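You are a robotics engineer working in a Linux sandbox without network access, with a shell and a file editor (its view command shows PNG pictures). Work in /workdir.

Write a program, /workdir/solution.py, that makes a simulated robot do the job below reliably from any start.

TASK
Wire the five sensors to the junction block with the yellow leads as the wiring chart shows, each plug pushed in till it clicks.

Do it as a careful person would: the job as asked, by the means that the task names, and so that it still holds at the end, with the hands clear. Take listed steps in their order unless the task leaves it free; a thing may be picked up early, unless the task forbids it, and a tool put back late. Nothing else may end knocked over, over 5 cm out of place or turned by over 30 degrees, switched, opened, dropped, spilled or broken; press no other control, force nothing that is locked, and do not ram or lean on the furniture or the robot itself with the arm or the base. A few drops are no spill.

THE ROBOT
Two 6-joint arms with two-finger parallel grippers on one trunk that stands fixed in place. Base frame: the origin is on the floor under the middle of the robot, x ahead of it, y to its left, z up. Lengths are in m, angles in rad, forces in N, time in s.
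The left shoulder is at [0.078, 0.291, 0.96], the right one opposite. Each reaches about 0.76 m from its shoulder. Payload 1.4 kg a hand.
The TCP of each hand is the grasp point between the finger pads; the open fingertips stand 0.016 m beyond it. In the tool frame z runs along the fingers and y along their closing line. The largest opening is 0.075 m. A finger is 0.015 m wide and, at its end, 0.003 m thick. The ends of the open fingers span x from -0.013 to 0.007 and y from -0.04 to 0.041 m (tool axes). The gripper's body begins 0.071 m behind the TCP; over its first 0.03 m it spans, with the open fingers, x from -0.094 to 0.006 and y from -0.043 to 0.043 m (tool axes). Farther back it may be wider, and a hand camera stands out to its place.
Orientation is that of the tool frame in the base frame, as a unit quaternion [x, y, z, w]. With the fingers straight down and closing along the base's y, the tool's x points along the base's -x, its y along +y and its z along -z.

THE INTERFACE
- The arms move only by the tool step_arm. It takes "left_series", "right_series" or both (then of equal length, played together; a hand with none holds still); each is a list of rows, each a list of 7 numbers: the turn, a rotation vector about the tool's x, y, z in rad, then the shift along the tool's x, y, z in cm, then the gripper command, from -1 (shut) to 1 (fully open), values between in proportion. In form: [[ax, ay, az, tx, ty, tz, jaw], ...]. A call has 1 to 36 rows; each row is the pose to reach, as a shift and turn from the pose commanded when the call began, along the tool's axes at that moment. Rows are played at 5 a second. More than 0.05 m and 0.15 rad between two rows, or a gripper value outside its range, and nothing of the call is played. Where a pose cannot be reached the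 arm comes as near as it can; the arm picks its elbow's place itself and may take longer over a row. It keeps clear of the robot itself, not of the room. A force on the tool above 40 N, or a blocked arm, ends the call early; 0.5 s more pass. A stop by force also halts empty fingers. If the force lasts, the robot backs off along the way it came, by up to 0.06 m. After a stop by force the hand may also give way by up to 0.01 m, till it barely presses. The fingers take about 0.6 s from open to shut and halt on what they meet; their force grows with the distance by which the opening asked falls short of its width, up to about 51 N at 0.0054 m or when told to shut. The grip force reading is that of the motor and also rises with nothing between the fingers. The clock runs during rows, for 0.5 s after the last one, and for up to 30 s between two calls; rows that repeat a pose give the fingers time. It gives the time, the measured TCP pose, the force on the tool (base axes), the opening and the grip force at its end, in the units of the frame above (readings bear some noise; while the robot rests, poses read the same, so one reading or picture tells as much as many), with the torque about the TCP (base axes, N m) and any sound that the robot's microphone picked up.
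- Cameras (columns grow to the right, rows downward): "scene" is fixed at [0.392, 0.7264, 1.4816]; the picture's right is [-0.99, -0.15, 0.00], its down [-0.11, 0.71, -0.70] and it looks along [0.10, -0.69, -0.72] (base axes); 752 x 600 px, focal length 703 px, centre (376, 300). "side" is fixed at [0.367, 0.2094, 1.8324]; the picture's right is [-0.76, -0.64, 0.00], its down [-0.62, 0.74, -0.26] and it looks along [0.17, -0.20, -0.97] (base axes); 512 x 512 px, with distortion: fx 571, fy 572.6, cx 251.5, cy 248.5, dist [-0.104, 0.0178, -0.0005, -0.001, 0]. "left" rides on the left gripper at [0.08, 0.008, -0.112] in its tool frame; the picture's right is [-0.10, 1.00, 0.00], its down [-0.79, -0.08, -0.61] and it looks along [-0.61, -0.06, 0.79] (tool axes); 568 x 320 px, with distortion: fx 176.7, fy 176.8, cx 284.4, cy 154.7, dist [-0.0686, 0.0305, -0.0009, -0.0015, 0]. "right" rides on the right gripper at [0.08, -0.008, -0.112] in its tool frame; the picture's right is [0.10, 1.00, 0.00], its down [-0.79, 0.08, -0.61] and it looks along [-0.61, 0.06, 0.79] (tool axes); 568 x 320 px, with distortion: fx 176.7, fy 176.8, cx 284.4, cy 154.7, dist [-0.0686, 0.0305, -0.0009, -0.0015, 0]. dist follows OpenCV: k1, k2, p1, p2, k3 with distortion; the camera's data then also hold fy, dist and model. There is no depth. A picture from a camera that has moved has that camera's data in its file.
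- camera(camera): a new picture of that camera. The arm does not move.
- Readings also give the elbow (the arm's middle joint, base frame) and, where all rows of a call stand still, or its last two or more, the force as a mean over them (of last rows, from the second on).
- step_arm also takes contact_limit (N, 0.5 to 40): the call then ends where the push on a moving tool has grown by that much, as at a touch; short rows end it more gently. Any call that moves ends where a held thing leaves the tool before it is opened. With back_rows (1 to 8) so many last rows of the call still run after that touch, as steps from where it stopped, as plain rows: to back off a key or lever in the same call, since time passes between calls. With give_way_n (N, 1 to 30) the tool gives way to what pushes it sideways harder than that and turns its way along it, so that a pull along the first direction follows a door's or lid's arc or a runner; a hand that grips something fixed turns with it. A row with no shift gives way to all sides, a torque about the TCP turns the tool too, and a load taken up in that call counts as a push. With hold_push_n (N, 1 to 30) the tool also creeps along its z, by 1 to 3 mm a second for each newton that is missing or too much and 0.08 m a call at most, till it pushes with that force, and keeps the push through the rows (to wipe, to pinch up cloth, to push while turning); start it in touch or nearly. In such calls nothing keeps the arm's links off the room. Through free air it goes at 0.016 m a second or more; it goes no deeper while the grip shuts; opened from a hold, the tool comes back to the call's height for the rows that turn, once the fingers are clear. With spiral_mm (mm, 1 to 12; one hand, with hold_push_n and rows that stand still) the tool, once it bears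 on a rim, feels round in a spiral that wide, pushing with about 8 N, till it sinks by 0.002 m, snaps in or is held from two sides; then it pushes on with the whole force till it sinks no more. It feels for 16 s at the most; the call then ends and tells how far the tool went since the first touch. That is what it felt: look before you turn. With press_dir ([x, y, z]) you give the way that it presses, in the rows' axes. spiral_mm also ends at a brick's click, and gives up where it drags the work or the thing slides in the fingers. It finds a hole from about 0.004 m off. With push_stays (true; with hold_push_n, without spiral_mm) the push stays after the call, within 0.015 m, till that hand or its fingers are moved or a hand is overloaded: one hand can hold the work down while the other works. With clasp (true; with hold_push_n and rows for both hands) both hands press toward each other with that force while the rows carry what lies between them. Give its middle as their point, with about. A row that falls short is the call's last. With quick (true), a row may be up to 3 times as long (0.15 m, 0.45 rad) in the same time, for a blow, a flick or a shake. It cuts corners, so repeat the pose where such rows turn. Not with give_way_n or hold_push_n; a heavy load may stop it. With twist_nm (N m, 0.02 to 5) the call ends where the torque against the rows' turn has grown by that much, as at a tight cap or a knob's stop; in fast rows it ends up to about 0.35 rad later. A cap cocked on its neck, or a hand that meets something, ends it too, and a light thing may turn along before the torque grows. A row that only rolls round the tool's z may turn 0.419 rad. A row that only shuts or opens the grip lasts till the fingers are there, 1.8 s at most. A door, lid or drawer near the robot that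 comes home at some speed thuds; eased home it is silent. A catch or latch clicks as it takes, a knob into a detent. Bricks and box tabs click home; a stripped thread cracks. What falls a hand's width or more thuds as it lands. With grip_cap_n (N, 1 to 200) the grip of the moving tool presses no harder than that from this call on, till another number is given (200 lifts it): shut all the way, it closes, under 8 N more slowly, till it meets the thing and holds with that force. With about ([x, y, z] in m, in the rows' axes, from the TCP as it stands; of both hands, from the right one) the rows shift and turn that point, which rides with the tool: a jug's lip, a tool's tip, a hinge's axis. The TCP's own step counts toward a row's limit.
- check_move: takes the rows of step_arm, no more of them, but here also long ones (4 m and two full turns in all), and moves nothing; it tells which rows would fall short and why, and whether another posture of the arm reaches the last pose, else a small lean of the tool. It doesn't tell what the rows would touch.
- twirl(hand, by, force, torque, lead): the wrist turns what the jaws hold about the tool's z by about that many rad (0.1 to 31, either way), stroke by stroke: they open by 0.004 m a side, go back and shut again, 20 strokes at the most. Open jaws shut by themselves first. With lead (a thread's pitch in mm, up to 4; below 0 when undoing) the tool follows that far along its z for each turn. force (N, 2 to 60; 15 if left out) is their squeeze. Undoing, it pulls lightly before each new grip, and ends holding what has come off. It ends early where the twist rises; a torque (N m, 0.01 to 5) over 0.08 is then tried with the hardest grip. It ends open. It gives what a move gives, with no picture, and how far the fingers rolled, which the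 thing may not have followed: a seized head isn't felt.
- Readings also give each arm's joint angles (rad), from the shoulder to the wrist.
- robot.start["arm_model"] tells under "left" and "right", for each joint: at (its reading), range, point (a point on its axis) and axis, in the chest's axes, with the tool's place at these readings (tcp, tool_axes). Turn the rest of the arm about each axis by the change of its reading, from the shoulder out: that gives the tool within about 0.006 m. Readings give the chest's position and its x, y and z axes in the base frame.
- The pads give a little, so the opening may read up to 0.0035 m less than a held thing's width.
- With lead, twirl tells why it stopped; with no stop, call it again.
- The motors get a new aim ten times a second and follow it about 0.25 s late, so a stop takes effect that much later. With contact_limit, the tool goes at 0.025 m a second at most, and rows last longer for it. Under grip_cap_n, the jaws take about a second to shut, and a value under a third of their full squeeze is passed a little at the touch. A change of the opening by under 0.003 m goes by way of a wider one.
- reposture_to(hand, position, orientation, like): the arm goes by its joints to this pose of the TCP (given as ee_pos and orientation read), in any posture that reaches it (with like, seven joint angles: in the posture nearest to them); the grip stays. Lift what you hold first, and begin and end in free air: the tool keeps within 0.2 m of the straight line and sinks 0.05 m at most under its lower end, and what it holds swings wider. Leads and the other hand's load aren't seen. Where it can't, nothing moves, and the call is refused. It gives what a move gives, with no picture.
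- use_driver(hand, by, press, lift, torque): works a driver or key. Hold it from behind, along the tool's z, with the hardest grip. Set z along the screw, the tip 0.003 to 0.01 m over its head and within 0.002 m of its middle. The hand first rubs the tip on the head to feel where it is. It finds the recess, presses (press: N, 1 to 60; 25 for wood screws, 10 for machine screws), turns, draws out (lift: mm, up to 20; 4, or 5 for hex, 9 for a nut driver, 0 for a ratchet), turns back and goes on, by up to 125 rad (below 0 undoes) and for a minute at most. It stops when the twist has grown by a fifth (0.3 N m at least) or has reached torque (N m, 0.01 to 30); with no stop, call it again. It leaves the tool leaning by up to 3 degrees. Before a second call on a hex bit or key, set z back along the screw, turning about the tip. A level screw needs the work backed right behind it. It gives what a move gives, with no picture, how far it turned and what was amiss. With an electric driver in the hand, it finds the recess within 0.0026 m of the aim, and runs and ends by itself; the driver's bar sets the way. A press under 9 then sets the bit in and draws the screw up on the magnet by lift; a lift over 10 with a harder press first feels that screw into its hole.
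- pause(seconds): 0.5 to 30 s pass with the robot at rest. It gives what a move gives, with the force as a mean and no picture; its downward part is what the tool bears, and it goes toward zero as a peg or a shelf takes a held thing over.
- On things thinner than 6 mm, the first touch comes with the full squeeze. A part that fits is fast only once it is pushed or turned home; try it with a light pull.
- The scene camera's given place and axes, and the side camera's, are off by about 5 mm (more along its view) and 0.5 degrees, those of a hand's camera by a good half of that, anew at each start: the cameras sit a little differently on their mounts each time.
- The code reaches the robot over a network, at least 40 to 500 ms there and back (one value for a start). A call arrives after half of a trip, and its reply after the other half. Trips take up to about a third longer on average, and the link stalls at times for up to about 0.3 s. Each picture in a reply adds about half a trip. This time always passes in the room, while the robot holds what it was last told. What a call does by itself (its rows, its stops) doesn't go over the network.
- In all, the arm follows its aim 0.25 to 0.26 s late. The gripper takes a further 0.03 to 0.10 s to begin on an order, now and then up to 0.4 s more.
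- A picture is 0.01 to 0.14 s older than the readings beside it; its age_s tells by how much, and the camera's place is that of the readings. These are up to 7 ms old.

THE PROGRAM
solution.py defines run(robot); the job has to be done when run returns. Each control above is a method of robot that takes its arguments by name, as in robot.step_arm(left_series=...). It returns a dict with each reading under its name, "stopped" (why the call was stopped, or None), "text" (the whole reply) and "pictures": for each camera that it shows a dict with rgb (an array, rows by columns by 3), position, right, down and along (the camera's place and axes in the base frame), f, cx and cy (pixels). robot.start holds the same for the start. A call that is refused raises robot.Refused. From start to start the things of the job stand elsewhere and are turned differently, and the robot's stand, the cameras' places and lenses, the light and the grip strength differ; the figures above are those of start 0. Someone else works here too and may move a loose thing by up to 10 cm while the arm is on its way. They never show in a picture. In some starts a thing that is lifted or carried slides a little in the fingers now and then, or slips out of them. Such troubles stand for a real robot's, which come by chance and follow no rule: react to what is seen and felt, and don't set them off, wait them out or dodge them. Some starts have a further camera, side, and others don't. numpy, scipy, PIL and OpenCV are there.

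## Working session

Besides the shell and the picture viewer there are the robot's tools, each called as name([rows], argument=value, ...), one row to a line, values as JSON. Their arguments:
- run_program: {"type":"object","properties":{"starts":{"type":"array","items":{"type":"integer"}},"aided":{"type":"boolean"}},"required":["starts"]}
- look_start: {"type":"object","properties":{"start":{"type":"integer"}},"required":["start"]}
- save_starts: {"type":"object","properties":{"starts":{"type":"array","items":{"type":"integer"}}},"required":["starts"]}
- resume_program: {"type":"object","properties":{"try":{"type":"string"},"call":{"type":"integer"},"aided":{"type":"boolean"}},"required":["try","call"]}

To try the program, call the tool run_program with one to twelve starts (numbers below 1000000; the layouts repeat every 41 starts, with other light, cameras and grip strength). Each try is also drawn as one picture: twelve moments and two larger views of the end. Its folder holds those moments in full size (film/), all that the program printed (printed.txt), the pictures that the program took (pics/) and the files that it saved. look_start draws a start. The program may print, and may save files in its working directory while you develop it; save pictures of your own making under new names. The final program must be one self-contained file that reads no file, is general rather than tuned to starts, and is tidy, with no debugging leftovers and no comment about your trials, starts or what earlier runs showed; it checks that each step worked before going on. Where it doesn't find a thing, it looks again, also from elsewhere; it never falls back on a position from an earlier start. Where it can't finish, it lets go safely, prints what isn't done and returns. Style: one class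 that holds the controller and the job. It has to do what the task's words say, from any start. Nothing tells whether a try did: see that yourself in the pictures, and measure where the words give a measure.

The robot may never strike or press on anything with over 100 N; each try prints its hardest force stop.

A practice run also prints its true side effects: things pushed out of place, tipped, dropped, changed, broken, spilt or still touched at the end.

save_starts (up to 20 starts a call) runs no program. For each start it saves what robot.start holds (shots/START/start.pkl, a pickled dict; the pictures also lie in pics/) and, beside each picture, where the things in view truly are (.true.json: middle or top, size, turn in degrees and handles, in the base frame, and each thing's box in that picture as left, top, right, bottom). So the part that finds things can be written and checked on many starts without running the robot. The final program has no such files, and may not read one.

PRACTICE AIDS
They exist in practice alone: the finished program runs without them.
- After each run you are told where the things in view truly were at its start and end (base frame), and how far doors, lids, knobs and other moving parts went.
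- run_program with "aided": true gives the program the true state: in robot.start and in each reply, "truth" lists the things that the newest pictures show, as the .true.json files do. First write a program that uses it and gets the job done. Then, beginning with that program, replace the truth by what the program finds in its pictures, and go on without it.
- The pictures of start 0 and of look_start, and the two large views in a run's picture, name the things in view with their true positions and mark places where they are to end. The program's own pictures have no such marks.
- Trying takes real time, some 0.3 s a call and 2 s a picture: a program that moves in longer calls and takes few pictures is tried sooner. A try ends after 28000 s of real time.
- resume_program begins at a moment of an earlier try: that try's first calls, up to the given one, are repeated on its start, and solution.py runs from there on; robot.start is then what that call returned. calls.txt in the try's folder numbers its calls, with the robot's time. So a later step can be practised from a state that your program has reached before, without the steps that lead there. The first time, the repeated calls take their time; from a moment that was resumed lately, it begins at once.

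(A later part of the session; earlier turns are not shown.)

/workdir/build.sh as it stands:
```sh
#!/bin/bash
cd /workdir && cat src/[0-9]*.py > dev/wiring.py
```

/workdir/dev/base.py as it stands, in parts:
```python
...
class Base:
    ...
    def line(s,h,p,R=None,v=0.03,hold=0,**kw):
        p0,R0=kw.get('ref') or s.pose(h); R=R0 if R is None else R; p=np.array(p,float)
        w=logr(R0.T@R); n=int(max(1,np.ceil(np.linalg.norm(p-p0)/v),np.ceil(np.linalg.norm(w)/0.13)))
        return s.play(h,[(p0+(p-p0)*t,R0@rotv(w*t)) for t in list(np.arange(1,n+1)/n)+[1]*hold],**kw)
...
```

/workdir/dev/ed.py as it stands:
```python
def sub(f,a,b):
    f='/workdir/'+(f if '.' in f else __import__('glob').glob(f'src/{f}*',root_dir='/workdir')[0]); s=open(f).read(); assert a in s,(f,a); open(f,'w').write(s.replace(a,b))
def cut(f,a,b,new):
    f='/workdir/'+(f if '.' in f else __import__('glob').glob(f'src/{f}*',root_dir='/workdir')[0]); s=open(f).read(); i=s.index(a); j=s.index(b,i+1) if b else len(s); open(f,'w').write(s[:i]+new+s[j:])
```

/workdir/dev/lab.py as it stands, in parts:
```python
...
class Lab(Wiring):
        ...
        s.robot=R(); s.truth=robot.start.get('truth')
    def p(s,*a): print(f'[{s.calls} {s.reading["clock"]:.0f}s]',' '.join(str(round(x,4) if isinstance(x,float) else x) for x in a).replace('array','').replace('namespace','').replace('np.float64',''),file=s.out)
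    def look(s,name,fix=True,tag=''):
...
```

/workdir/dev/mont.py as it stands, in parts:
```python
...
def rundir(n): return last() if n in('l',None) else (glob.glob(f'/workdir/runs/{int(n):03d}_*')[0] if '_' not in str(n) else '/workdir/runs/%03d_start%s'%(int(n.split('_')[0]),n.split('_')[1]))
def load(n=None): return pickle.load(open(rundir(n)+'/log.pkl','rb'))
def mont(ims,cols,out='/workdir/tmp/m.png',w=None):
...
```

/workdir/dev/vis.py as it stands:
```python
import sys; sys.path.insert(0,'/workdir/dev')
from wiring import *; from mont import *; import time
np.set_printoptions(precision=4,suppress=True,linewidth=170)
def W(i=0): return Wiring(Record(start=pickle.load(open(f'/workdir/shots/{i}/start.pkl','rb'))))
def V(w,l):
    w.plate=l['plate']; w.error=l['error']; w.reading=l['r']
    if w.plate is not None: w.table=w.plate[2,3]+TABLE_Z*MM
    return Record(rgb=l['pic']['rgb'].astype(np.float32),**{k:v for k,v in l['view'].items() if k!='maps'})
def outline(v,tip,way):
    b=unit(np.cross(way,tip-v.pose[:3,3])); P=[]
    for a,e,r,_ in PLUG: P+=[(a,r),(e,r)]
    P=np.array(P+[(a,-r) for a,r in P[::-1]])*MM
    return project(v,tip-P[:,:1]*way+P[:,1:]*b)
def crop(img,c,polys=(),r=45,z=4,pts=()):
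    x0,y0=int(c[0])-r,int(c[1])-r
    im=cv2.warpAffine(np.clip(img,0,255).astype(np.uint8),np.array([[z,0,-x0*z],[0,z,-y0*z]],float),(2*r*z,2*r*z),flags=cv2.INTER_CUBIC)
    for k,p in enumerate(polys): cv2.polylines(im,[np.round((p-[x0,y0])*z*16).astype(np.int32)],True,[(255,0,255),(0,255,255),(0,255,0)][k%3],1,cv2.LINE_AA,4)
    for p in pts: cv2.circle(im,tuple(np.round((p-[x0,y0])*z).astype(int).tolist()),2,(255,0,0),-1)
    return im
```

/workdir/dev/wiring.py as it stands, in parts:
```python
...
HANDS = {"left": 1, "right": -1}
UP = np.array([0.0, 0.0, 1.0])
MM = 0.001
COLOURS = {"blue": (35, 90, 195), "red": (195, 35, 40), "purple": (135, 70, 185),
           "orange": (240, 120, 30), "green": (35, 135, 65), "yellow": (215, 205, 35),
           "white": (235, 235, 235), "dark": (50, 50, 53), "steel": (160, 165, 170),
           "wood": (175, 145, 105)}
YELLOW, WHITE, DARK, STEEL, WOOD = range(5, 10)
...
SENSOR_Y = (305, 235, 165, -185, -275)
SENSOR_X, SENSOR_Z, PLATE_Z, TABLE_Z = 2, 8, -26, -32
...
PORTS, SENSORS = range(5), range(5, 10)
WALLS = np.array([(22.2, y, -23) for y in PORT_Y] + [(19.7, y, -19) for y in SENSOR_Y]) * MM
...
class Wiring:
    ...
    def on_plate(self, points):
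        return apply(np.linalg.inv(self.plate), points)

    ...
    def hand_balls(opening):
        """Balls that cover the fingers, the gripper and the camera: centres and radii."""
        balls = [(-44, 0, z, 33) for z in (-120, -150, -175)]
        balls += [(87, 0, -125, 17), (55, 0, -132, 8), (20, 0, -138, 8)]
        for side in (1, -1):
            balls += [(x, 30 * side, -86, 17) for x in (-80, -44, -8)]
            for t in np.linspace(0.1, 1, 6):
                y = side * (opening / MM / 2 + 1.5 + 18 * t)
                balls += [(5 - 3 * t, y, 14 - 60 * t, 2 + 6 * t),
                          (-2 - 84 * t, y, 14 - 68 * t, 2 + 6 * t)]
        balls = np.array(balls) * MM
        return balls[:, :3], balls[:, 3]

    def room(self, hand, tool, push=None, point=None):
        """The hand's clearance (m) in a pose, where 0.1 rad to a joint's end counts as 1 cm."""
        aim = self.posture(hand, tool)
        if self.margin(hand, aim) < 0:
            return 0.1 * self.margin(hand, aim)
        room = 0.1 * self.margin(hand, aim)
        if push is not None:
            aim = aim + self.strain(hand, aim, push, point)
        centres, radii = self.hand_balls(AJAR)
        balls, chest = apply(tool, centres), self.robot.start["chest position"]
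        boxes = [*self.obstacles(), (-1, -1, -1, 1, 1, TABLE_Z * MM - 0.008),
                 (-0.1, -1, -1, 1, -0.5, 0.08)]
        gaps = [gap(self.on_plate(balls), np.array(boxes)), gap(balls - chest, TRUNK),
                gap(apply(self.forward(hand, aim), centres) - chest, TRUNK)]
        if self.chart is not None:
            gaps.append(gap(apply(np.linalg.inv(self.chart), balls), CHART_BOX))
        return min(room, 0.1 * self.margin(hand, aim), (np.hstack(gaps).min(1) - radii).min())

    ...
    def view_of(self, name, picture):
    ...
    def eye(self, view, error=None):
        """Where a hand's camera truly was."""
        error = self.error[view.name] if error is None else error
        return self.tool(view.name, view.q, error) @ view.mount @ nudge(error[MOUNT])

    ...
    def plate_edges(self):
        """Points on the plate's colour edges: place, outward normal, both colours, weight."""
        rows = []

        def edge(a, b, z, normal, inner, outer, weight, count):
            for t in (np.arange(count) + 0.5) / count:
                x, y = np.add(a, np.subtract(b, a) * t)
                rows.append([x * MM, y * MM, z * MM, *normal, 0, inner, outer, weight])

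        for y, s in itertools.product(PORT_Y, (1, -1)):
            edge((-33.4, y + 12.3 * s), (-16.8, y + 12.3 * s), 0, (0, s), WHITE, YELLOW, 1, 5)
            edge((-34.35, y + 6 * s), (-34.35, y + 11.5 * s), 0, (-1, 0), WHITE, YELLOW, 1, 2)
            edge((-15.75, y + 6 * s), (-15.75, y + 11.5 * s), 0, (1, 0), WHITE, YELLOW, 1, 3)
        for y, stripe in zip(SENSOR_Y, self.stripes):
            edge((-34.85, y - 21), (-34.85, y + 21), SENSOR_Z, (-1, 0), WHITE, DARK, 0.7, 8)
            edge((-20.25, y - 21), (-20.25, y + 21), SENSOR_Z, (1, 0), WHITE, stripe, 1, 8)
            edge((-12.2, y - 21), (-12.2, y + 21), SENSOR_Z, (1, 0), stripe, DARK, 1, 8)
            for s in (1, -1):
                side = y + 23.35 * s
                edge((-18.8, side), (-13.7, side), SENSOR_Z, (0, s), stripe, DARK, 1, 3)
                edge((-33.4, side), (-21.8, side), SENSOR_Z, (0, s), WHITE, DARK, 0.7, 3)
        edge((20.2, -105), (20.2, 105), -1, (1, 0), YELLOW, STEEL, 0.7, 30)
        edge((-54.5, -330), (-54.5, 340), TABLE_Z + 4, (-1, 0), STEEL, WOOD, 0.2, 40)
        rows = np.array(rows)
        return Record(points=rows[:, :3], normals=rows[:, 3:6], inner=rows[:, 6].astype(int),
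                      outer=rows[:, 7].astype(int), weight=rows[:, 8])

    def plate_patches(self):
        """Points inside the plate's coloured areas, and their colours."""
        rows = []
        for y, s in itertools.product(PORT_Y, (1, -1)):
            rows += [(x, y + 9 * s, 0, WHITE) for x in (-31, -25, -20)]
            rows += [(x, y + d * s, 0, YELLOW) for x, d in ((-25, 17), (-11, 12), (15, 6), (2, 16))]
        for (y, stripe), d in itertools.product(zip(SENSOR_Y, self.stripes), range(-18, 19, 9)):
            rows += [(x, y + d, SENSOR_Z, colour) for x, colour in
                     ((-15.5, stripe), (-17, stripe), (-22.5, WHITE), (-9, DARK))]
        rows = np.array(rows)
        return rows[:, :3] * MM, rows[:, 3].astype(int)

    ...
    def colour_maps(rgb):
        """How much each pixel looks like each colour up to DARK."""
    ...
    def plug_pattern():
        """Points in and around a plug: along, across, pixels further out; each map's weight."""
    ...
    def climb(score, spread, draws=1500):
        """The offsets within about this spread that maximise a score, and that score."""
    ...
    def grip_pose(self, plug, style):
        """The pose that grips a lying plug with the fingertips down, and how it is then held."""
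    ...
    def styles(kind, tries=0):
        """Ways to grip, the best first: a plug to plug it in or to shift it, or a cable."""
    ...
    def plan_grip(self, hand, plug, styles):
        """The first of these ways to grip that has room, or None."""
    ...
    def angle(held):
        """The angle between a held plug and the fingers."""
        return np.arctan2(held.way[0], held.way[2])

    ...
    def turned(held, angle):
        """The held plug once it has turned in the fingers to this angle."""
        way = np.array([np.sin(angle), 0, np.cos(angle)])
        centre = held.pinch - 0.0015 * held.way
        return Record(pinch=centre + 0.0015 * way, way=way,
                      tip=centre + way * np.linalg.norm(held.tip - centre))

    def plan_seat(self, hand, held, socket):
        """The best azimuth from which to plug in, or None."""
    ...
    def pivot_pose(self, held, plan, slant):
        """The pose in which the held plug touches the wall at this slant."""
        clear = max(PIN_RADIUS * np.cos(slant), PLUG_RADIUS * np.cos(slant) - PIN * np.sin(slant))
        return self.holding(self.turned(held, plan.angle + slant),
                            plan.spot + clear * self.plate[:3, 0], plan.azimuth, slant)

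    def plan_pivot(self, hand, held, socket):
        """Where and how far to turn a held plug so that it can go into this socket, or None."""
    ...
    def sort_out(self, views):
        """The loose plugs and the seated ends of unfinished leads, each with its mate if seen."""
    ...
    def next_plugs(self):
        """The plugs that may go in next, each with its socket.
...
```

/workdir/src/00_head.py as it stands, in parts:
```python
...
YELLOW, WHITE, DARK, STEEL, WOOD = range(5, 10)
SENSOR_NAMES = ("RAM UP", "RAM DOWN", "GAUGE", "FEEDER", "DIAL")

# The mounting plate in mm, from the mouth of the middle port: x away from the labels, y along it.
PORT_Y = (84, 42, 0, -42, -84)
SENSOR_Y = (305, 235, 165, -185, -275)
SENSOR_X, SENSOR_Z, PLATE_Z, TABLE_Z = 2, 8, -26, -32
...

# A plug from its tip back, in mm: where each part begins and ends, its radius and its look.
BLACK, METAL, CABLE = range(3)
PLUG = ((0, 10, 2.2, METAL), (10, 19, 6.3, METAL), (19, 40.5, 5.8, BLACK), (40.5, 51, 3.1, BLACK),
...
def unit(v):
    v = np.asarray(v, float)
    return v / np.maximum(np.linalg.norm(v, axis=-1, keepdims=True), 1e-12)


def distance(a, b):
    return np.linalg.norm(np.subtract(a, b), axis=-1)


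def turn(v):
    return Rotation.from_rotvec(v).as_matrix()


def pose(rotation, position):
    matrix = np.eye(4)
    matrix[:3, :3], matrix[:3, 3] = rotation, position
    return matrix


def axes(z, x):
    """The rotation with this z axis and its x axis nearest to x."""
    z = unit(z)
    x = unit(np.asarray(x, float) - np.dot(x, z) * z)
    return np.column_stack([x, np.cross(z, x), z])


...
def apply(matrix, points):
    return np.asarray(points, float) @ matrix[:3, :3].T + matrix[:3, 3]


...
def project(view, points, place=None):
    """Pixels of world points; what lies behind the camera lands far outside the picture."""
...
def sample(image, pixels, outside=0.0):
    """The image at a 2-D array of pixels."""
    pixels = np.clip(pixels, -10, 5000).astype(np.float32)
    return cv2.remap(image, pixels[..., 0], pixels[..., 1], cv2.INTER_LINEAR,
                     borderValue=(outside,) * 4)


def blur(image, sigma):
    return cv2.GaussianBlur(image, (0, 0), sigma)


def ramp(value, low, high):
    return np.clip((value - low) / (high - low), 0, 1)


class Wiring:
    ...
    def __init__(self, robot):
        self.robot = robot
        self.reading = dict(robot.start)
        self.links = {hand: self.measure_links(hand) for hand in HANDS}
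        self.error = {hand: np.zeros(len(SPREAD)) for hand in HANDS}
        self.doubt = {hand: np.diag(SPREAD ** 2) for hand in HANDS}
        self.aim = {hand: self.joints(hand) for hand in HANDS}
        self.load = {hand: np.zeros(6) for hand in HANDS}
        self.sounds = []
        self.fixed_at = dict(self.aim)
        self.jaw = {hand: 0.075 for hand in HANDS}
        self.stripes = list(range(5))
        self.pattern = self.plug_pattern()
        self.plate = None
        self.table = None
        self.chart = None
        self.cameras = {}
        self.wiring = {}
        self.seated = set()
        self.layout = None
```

View /workdir/tmp/m.png

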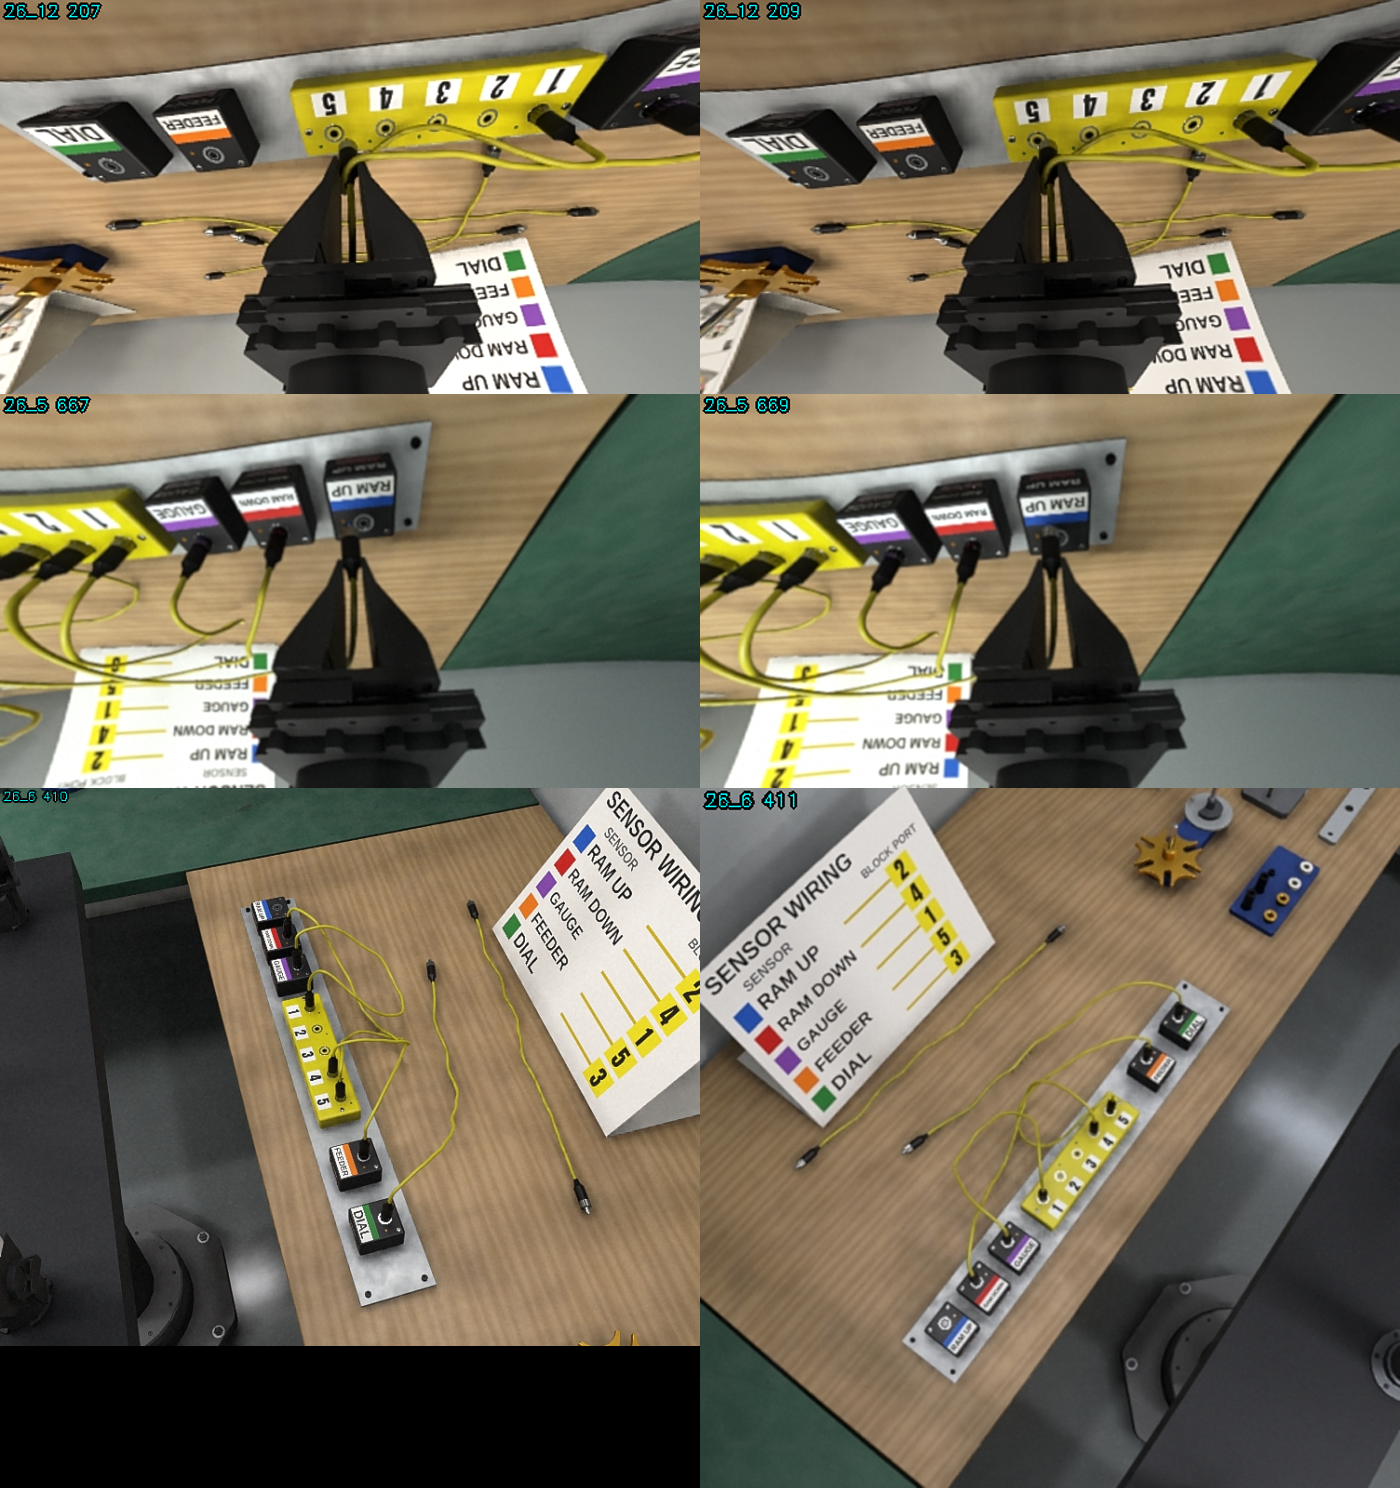

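```bash
cd /workdir && cat > dev/st.py <<'E'
import sys; sys.path.insert(0,'/workdir/dev')
from vis import *
def state(r,n):
    """the controller after the survey that begins at checkpoint n"""
    w=W(int(r.split('_')[1])%41); w.__dict__.update(pickle.load(open(rundir(r)+f'/state_{n}.pkl','rb'))); w.p=print; w.pattern=w.plug_pattern()
    L=[l for l in load(r) if n<int(l['tag'].split()[0])<=n+len(w.cameras)]
    w.layout=w.sort_out([V(w,l) for l in L]); return w
E
ls runs/026_start6 | grep state_4; cat > /tmp/v.py <<'E'
import sys; sys.path.insert(0,'/workdir/dev')
from st import *
w=state('26_6',407); (plug,s),=w.next_plugs(); print(w.on_plate(plug.waist),s,plug.line.cost)
held=w.grip_pose(plug,w.styles('plug')[0])[1]
for h in HANDS:
    print(h,w.plan_grip(h,plug,w.styles('shift')),w.plan_pivot(h,held,s),[w.plan_seat(h,w.turned(held,a),s) for a in(0.65,0.43,0.23)])
    for spot in WALLS:
        print(spot[1],[round(1000*min(w.room(h,w.pivot_pose(held,Record(spot=apply(w.plate,spot),azimuth=az,angle=a),sl),-3*w.plate[:3,0],held.tip) for sl in(w.angle(held)-a,0.1))) for a in(0.6,0.38) for az in(0,0.25,-0.25)],end=' ')
    print()
t=time.time(); line=plug.line.points
for k in range(2,27,3):
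    sp=Record(waist=line[k],way=unit(line[k-1]-line[k+1]),length=distance(line[k],plug.waist)); print(k,[w.plan_grip(h,sp,w.styles('cable')) for h in HANDS])
print(time.time()-t)
E
python3 /tmp/v.py | sed 's/np.float64//g;s/namespace//g'
```

```text
state_407.pkl
state_409.pkl
state_411.pkl
state_423.pkl
state_435.pkl
state_447.pkl
state_459.pkl
state_471.pkl
state_483.pkl
state_495.pkl
[ 0.2101  0.1224 -0.0255] 2 1.4114323868112637
left (yaw=(3.641592653589793), tilt=0.4, lean=(0.38), back=0.028, radius=0.0065, cost=(1.6891383079063043)) (spot=array([ 0.4945, -0.0093,  0.7455]), azimuth=0, angle=0.38, cost=(0.46746868147980475)) [(azimuth=(-4.440892098500626e-16), cost=(2.220446049250313e-16)), (azimuth=(-4.440892098500626e-16), cost=(2.220446049250313e-16)), (azimuth=(-4.440892098500626e-16), cost=(2.220446049250313e-16))]
0.084 [7, 7, 7, 9, 8, 8] 0.042 [4, 6, 2, 9, 8, 8] 0.0 [4, 2, 6, 9, 8, 8] -0.042 [4, 2, 6, -5, -13, 2] -0.084 [4, -12, 2, -22, -24, -20] 0.305 [3, 3, 3, 5, 4, 4] 0.23500000000000001 [3, 3, 3, 5, 4, 4] 0.165 [3, 3, 3, 5, 4, 4] -0.185 [-37, -50, -30, -67, -73, -63] -0.275 [-103, -123, -87, -138, -144, -133] 
right None (spot=array([ 0.4945, -0.0093,  0.7455]), azimuth=0, angle=0.38, cost=(0.46746868147980475)) [(azimuth=(-4.440892098500626e-16), cost=(2.220446049250313e-16)), (azimuth=(-4.440892098500626e-16), cost=(2.220446049250313e-16)), (azimuth=(-4.440892098500626e-16), cost=(2.220446049250313e-16))]
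0.084 [7, 7, 7, -14, -13, -16] 0.042 [4, 6, 2, 9, 8, 8] 0.0 [4, 2, 6, 9, 8, 8] -0.042 [4, 2, 6, 9, 8, 8] -0.084 [4, 6, 2, 9, 8, 8] 0.305 [-108, -92, -129, -142, -137, -149] 0.23500000000000001 [-51, -39, -70, -85, -81, -91] 0.165 [-21, -15, -29, -38, -36, -41] -0.185 [3, 3, 3, 5, 4, 4] -0.275 [3, 3, 3, 5, 4, 4] 
2 [None, None]
5 [None, None]
8 [None, None]
11 [None, None]
14 [None, None]
17 [None, None]
20 [None, None]
23 [None, None]
26 [None, None]
0.7925477027893066
```

```bash
cd /workdir && cat > dev/ch.py <<'E'
import sys,json; sys.path.insert(0,'/workdir/dev')
from vis import *
def tchart(i):
    for f in glob.glob(f'/workdir/shots/{i}/pics/*.true.json'):
        for t in json.load(open(f))['things']:
            if t['name']=='wiring chart': return t
def face(t):
    """x right (seen from the front), y down the card, origin at the middle of its top edge"""
    a=np.radians(t['yaw']); r=np.array([np.cos(a),np.sin(a),0]); r*=-np.sign(r[1]); front=np.cross(r,UP); d=front*np.sin(0.349)-UP*np.cos(0.349)
    return pose(np.column_stack([r,d,np.cross(r,d)]),[*t['centre'][:2],1.005])
if __name__=='__main__':
    ims=[]
    for i,c in ((0,'scene'),(6,'scene'),(6,'side'),(3,'scene')):
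        w=W(i); v=w.view_of(c,w.robot.start['pictures'][c]); t=tchart(i); print(t)
        g=np.stack(np.meshgrid(np.arange(-230,230),np.arange(-20,300),[0]),-1)[:,:,0]*MM
        im=sample(v.rgb,project(v,apply(face(t),g))); im=cv2.resize(im,None,fx=2,fy=2,interpolation=cv2.INTER_CUBIC)
        im[40::100,::4]=(255,0,255); im[::4,60::100]=(255,0,255); ims.append(im)
    mont(ims,2)
E
python3 dev/ch.py
```

```text
NoneTraceback (most recent call last):
  File "/workdir/dev/ch.py", line 16, in <module>
    im=sample(v.rgb,project(v,apply(face(t),g))); im=cv2.resize(im,None,fx=2,fy=2,interpolation=cv2.INTER_CUBIC)
                                    ~~~~^^^
  File "/workdir/dev/ch.py", line 9, in face
    a=np.radians(t['yaw']); r=np.array([np.cos(a),np.sin(a),0]); r*=-np.sign(r[1]); front=np.cross(r,UP); d=front*np.sin(0.349)-UP*np.cos(0.349)
                 ~^^^^^^^
TypeError: 'NoneType' object is not subscriptable
```

View /workdir/tmp/m.png

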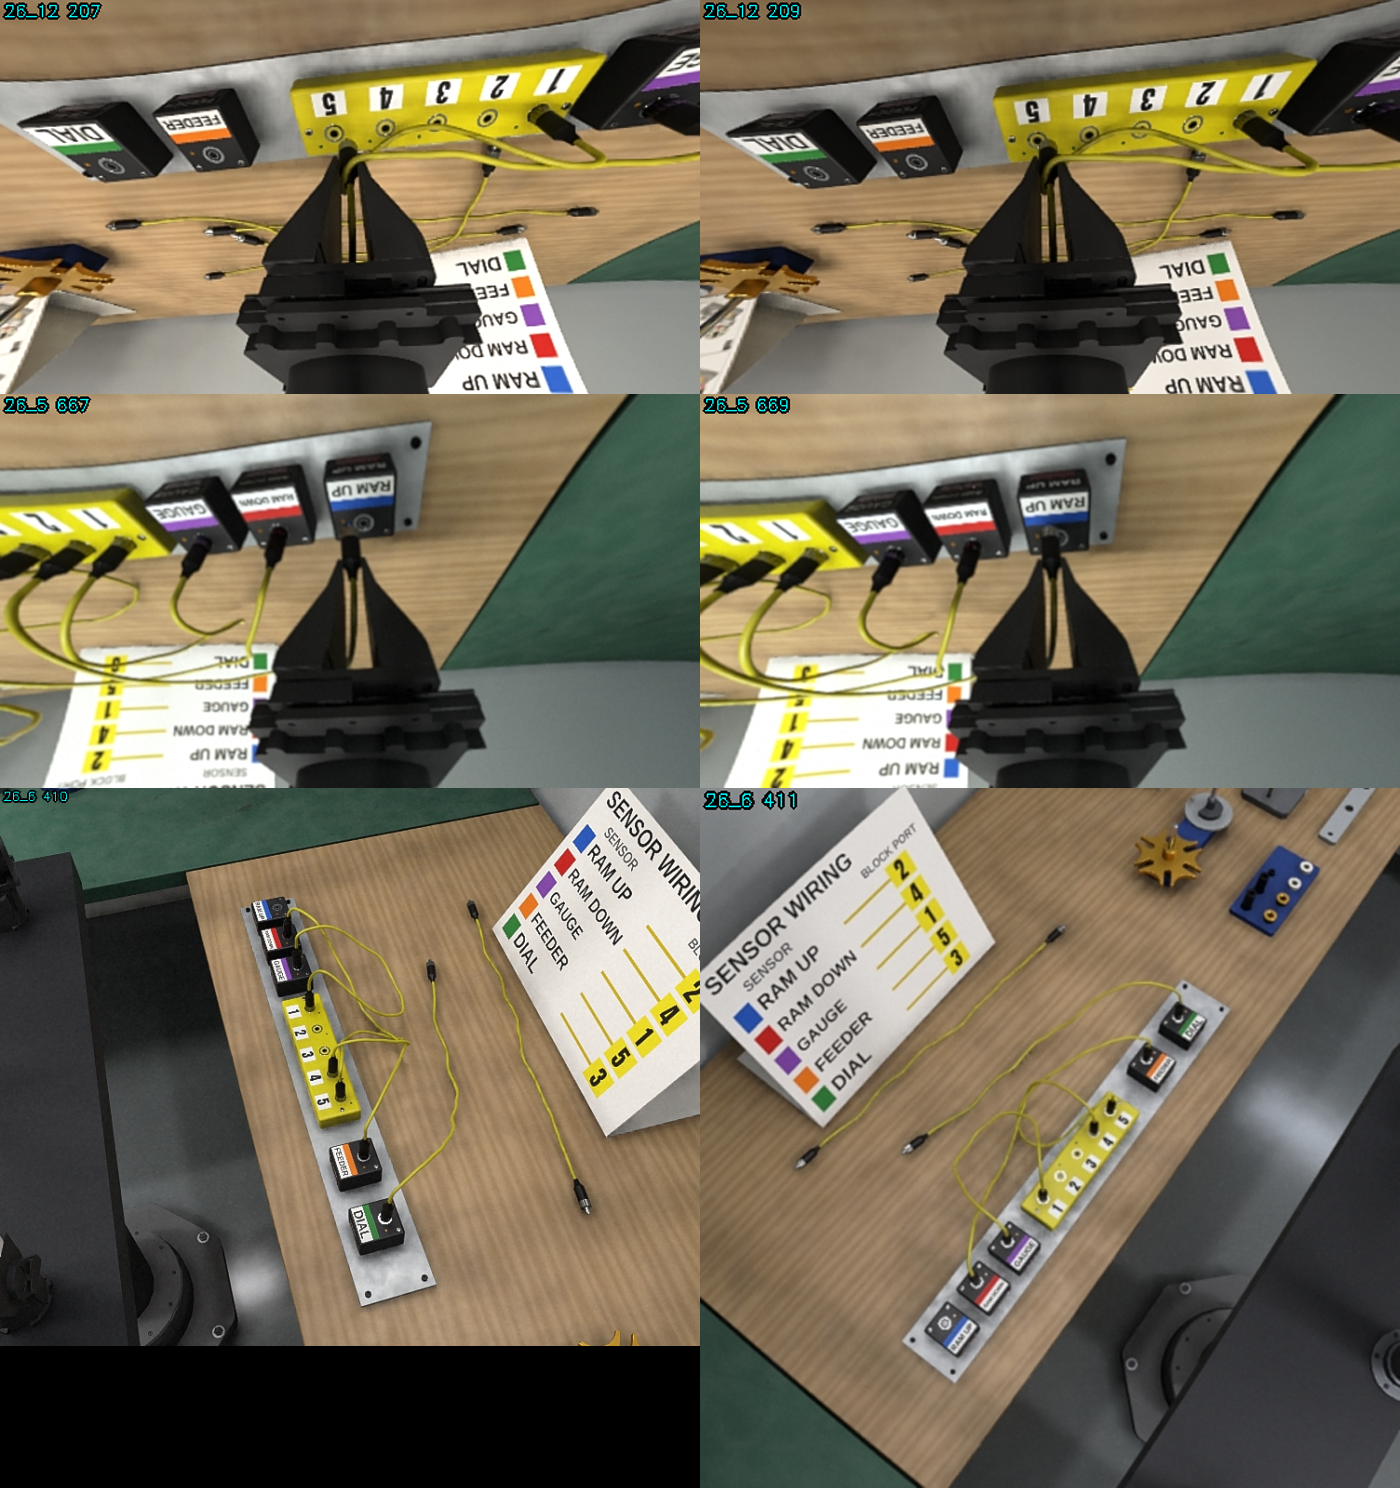

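```bash
cd /workdir && python3 - <<'E'
import sys; sys.path.insert(0,'/workdir/dev')
from ch import *
ims=[]
for i in range(20):
    t=tchart(i)
    if not t: continue
    w=W(i); v=w.view_of('scene',w.robot.start['pictures']['scene'])
    g=np.stack(np.meshgrid(np.arange(-230,230),np.arange(-20,300),[0]),-1)[:,:,0]*MM
    im=sample(v.rgb,project(v,apply(face(t),g))); f=(im.sum(2)>0).mean(); print(i,t['centre'],t['yaw'],round(f,2),end='; ')
    if f>0.93:
        im=cv2.resize(im,None,fx=1.5,fy=1.5,interpolation=cv2.INTER_CUBIC); im[30::75,::4]=(255,0,255); im[::4,45::75]=(255,0,255); ims.append(lab(np.clip(im,0,255).astype(np.uint8),i))
mont(ims[:4],2)
E
```

```text
3 [0.718, 0.036, 0.873] -98.0 0.98; 12 [0.655, 0.17, 0.873] -81.0 1.0; 17 [0.676, 0.114, 0.873] -101.0 1.0; 19 [0.678, 0.006, 0.873] -92.0 1.0; 
```

View /workdir/tmp/m.png

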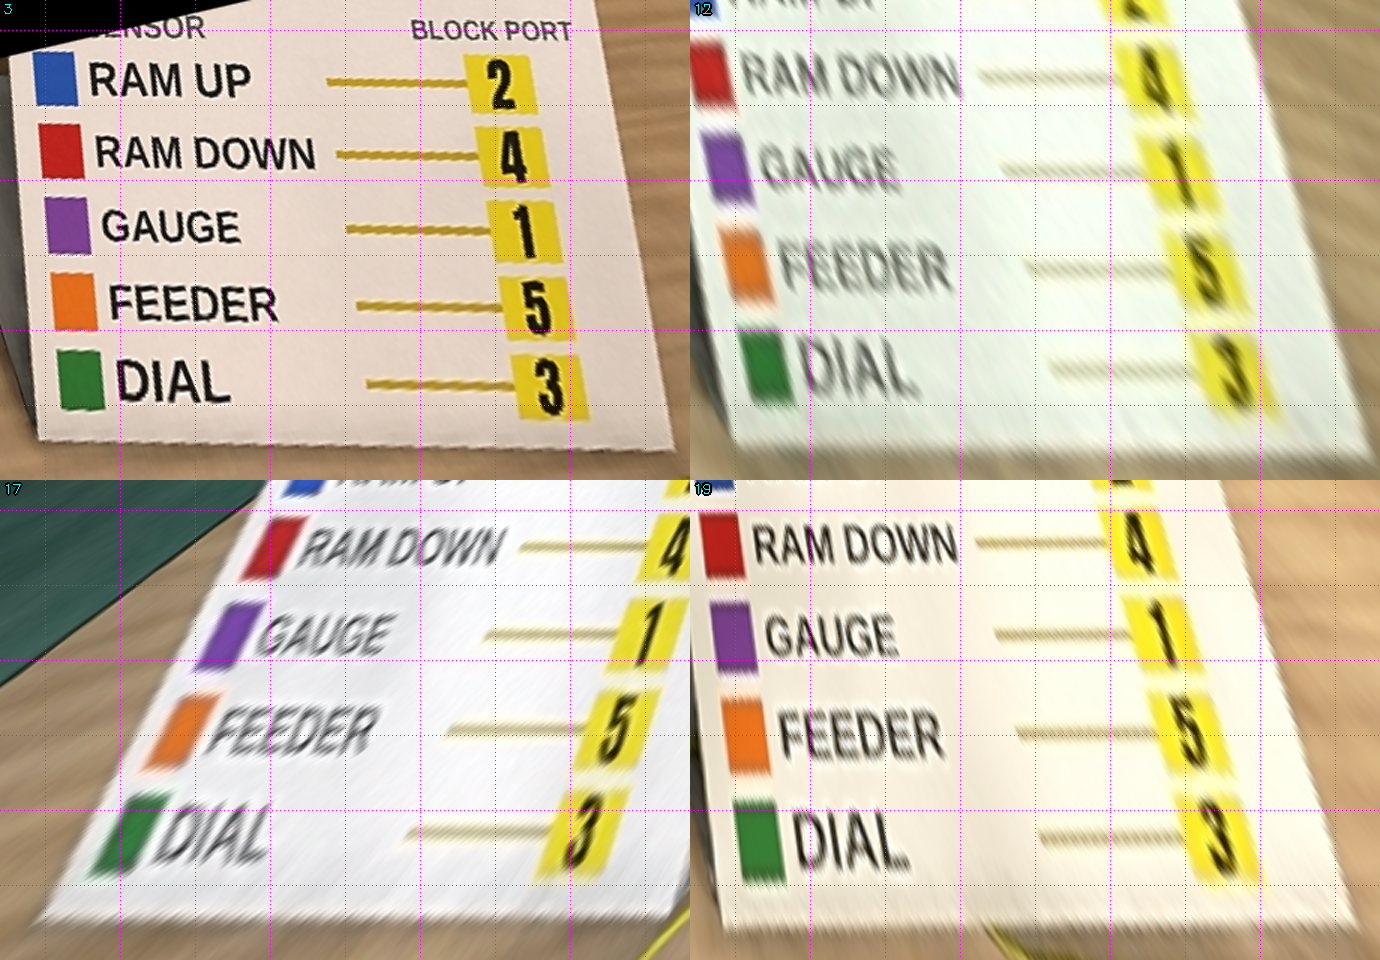

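```bash
cd /workdir && python3 - <<'E'
import sys; sys.path.insert(0,'/workdir/dev')
from ed import *
cut('dev/ch.py','def face',None,'''def face(t,lean=0.611):
    """x right (seen from the front), y up the card, z out of it, origin at the middle of its foot"""
    a=np.radians(t['yaw']); r=np.array([np.cos(a),np.sin(a),0]); r*=-np.sign(r[1]); front=np.cross(r,UP); u=-front*np.sin(lean)+UP*np.cos(lean)
    return pose(np.column_stack([r,u,np.cross(r,u)]),[*t['centre'][:2],0.743]+0.0965*front)
''')
from ch import *
ims=[]
for i in (3,19):
    t=tchart(i); w=W(i); v=w.view_of('scene',w.robot.start['pictures']['scene'])
    g=np.stack(np.meshgrid(np.arange(-230,230,.5),np.arange(330,-20,-.5),[0]),-1)[:,:,0]*MM
    im=sample(v.rgb,project(v,apply(face(t),g))); im[60::100,::4]=(255,0,255); im[::4,60::100]=(255,0,255); ims.append(im)
mont(ims,2)
E
```

```text
(no output)
```

View /workdir/tmp/m.png

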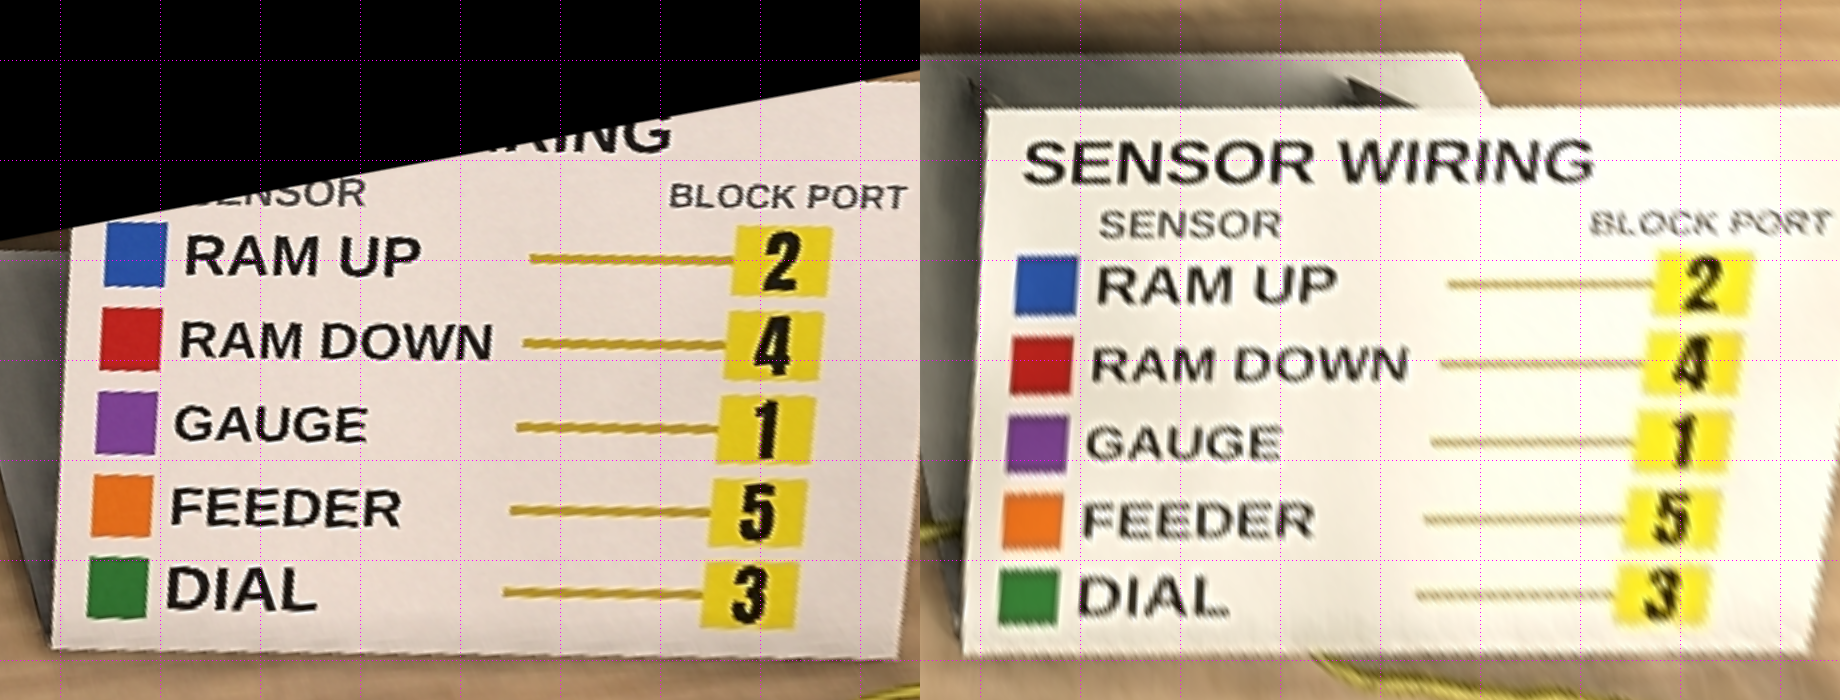

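```bash
cd /workdir && cat > /tmp/e5.py <<'E'
import sys; sys.path.insert(0,'/workdir/dev')
from ed import *
sub('00','SENSOR_NAMES = ("RAM UP", "RAM DOWN", "GAUGE", "FEEDER", "DIAL")\n','')
sub('00','''
# A plug from its tip back''','''NAMES = [f"port {p + 1}" for p in PORTS] + [f"the {c} sensor" for c in list(COLOURS)[:YELLOW]]

# The chart in mm, from the middle of its foot: x to the right, y up the leaning card.
CARD, CARD_LEAN = np.array([(-210, 0, -150, 210, 300, 0)]) * MM, np.radians(30)
SQUARE_X, DIGIT_X, ROW_Y = -178, 136, (32, 75, 118, 161, 204)
DIGITS = (((-3, 8), (1, 12), (1, -12)),
          ((-6, 5), (-5, 10), (0, 12), (5, 10), (5, 5), (-5, -9), (-5, -12), (5, -12)),
          ((-6, 7), (-4, 11), (0, 12), (5, 10), (5, 4), (0, 1), (6, -2), (5, -10), (0, -12),
           (-5, -10), (-6, -5)),
          ((3, -12), (3, 12), (0, 12), (-7, -7), (7, -7)),
          ((5, 12), (-5, 12), (-5, 1), (0, 4), (6, 1), (5, -10), (0, -12), (-5, -10), (-6, -6)))

# A plug from its tip back''')
sub('00','        self.stripes = list(range(5))\n','')
sub('00','''        self.sounds = []''','''        self.pull = {hand: np.zeros(6) for hand in HANDS}
        self.sounds = []''')
sub('00','''y along it.
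''','''y along it.
# The sensors bear stripes of the first five colours. WALLS are spots on the far faces.
''')
sub('30','for y, stripe in zip(SENSOR_Y, self.stripes):','for stripe, y in enumerate(SENSOR_Y):')
sub('30','for (y, stripe), d in itertools.product(zip(SENSOR_Y, self.stripes),','for (stripe, y), d in itertools.product(enumerate(SENSOR_Y),')
sub('15','CHART_BOX))','CARD) - 0.012)')
sub('15','(-120, -150, -175)]','(-120, -150, -180, -205)]')
open('/workdir/src/35_chart.py','w').write('''
    # ------------------------------------------------------------ the wiring chart

    def cards(self, places):
        """The chart's poses for rows of x and y on the plate's axes, and its turn."""
        poses = np.tile(np.eye(4), (len(places), 1, 1))
        poses[:, :3, :3] = turn(places * UP) @ axes((-np.cos(CARD_LEAN), 0, np.sin(CARD_LEAN)),
                                                    (0, -1, 0))
        poses[:, :3, 3] = places * [1, 1, 0] + (TABLE_Z + 4) * MM * UP
        return self.plate @ poses

    def fit_chart(self, views, place, spread, draws):
        """The place near this one where the chart's colours best match the views, and how well."""
        marks = [(SQUARE_X + d, d, 0) for d in (-10, 0, 10)] + [(x, 0, 2) for x in (-201, 170)]
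        marks += [(DIGIT_X + 17 * a, 11 * b, 1) for a in (1, -1) for b in (1, -1)]
        marks = np.array([(x, y + d, kind) for x, d, kind in marks for y in ROW_Y])
        kinds, points = np.eye(3)[marks[:, 2]], marks * [MM, MM, 0]
        maps = [self.colour_maps(view.rgb) for view in views]
        maps = [blur(np.dstack([m[:YELLOW].max(0), m[YELLOW], 0.3 * m[WHITE]]), 1.5) for m in maps]

        def score(offsets):
            cards = self.cards(place + offsets)
            world = points @ cards[:, :3, :3].transpose(0, 2, 1) + cards[:, None, :3, 3]
            seen = sum(sample(m, project(view, world)) for m, view in zip(maps, views))
            return np.sqrt((seen * kinds).sum(2) / len(views)).mean(1)

        offsets, match = self.climb(score, spread, draws)
        return place + offsets, match

    def read_rows(self, view, card):
        """For each row of the chart, how well it shows each colour and each digit."""
        patch = np.stack(np.meshgrid(np.arange(-20, 21), np.arange(-22, 23), [0]), -1)[:, :, 0]
        glyphs = [blur(cv2.polylines(np.zeros((35, 27), np.float32), [np.add(digit, (13, 17))],
                                     False, 1, 5), 1.5) for digit in DIGITS]
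        palette = np.log(np.array(list(COLOURS.values())[:YELLOW]) + 10)
        maps, votes = self.colour_maps(view.rgb), np.zeros((2, len(ROW_Y), 5))
        for row, y in enumerate(ROW_Y):
            square = project(view, apply(card, (0.3 * patch + (SQUARE_X, y, 0)) * MM))
            if sample(maps[:YELLOW].max(0), square).min() > 0.2:
                tint = np.log(sample(view.rgb, square).mean((0, 1)) + 10)
                votes[0, row] = np.exp(-(tint - palette).var(1) / 0.1)
            field = project(view, apply(card, (patch + (DIGIT_X, y, 0)) * MM))
            ink = -sample(view.rgb[..., :2].mean(2), field, np.nan)
            if np.isfinite(ink).all() and sample(maps[YELLOW], field).mean() > 0.25:
                fits = np.array([cv2.matchTemplate(ink, glyph, cv2.TM_CCOEFF_NORMED).max()
                                 for glyph in glyphs])
                votes[1, row] = ramp(fits.max(), 0.7, 0.9) * np.exp(25 * (fits - fits.max()))
        return votes

    def read_chart(self, views):
        """Find the chart and read which sensor goes to which port; True if beyond doubt."""
        place, match = self.fit_chart(views, np.array([0.35, 0, 0]), [0.2, 0.3, 0.45], 30000)
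        votes = np.zeros((2, len(ROW_Y), 5))
        for view in views:
            seen, _ = self.fit_chart([view], place, [0.015, 0.015, 0.04], 500)
            votes += self.read_rows(view, self.cards(seen[None])[0])
        orders = np.array(list(itertools.permutations(range(5))))
        totals = votes[:, np.arange(5), orders].sum(2)
        self.p('chart', place, match, np.diff(np.sort(totals)[:, -2:]).ravel(), *orders[totals.argmax(1)])  #DEV
        if np.diff(np.sort(totals)[:, -2:]).min() < 0.8:
            return False
        self.chart = self.cards(place[None])[0]
        for colour, port in orders[totals.argmax(1)].T.tolist():
            self.wiring.update({SENSORS[colour]: port, port: SENSORS[colour]})
        return True
''')
open('/workdir/dev/t15.py','w').write('''import sys; sys.path.insert(0,'/workdir/dev')
from vis import *
P=pickle.load(open('/workdir/tmp/plates.pkl','rb'))
for i in eval(sys.argv[1]):
    w=W(i); w.plate=P[i,'scene']; w.table=w.plate[2,3]+TABLE_Z*MM; w.p=lambda *a:print(i,*a,end=' '); t=time.time()
    print(w.read_chart([w.view_of(c,w.robot.start['pictures'][c]) for c in sys.argv[2:] if c in w.robot.start['pictures']]),f'{time.time()-t:.1f}')
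''')
E
python3 /tmp/e5.py && ./build.sh && python3 dev/t15.py 'range(20)' scene
```

```text
0 chart [ 0.322  -0.0556 -0.2061] 0.8199965630982062 [1.6541 1.8936] [4 3 2 1 0] [2 4 0 3 1] True 0.9
1 chart [0.3341 0.0523 0.1126] 0.7122050331607527 [1.5138 1.8437] [4 3 2 1 0] [2 4 0 3 1] True 0.7
2 chart [ 0.3066 -0.0219 -0.1388] 0.702303368429797 [1.417 1.887] [4 3 2 1 0] [2 4 0 3 1] True 0.7
3 chart [ 0.3112  0.0066 -0.1479] 0.7657921741719455 [1.3489 1.667 ] [4 3 2 1 0] [2 4 0 3 1] True 0.8
4 chart [ 0.2849  0.1367 -0.0254] 0.7787083274043649 [1.59   1.8868] [4 3 2 1 0] [2 4 0 3 1] True 0.7
5 chart [ 0.2851 -0.1094 -0.0701] 0.7476544003110585 [1.4349 1.8829] [4 3 2 1 0] [2 4 0 3 1] True 0.7
6 chart [ 0.3438 -0.0147 -0.0153] 0.8015424388426999 [1.4966 0.8074] [4 3 2 1 0] [2 4 0 3 1] True 0.7
7 chart [ 0.2897  0.1329 -0.0967] 0.6092657580651477 [0.6012 1.8704] [4 3 2 1 0] [2 4 0 3 1] False 0.7
8 chart [ 0.3248  0.0201 -0.0925] 0.802169780341598 [1.6149 1.8525] [4 3 2 1 0] [2 4 0 3 1] True 0.7
9 chart [ 0.3026  0.0662 -0.1174] 0.8493894665380685 [1.6275 1.7296] [4 3 2 1 0] [2 4 0 3 1] True 0.7
10 chart [0.2968 0.0865 0.1029] 0.8323144277059386 [1.6876 1.5842] [4 3 2 1 0] [2 4 0 3 1] True 0.7
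11 chart [ 0.2898 -0.0977  0.0623] 0.8399818185846714 [1.5644 0.8074] [4 3 2 1 0] [2 4 0 3 1] True 0.7
12 chart [0.3003 0.0108 0.1556] 0.5842082957048342 [0.812  1.7303] [4 3 2 1 0] [2 4 0 3 1] True 0.7
13 chart [ 0.3062 -0.0194  0.0605] 0.8023725404569197 [1.6501 1.7549] [4 3 2 1 0] [2 4 0 3 1] True 0.7
14 chart [0.3229 0.0634 0.0985] 0.6488342590799887 [1.4575 1.8061] [4 3 2 1 0] [2 4 0 3 1] True 0.6
15 chart [ 0.3146 -0.1331  0.1601] 0.7722283634894306 [1.323  0.8378] [4 3 2 1 0] [2 4 0 3 1] True 0.7
16 chart [0.3137 0.0689 0.0807] 0.7442045957922505 [0.6089 1.6677] [4 3 2 1 0] [2 4 0 3 1] False 0.7
17 chart [ 0.3218  0.049  -0.189 ] 0.7024378305782648 [1.4447 1.9079] [4 3 2 1 0] [2 4 0 3 1] True 0.6
18 chart [ 0.3065 -0.0398 -0.0829] 0.7910146614935673 [1.4077 1.7514] [4 3 2 1 0] [2 4 0 3 1] True 0.6
19 chart [ 0.2683  0.0189 -0.04  ] 0.7022162807220107 [1.2983 1.8149] [4 3 2 1 0] [2 4 0 3 1] True 0.7
```

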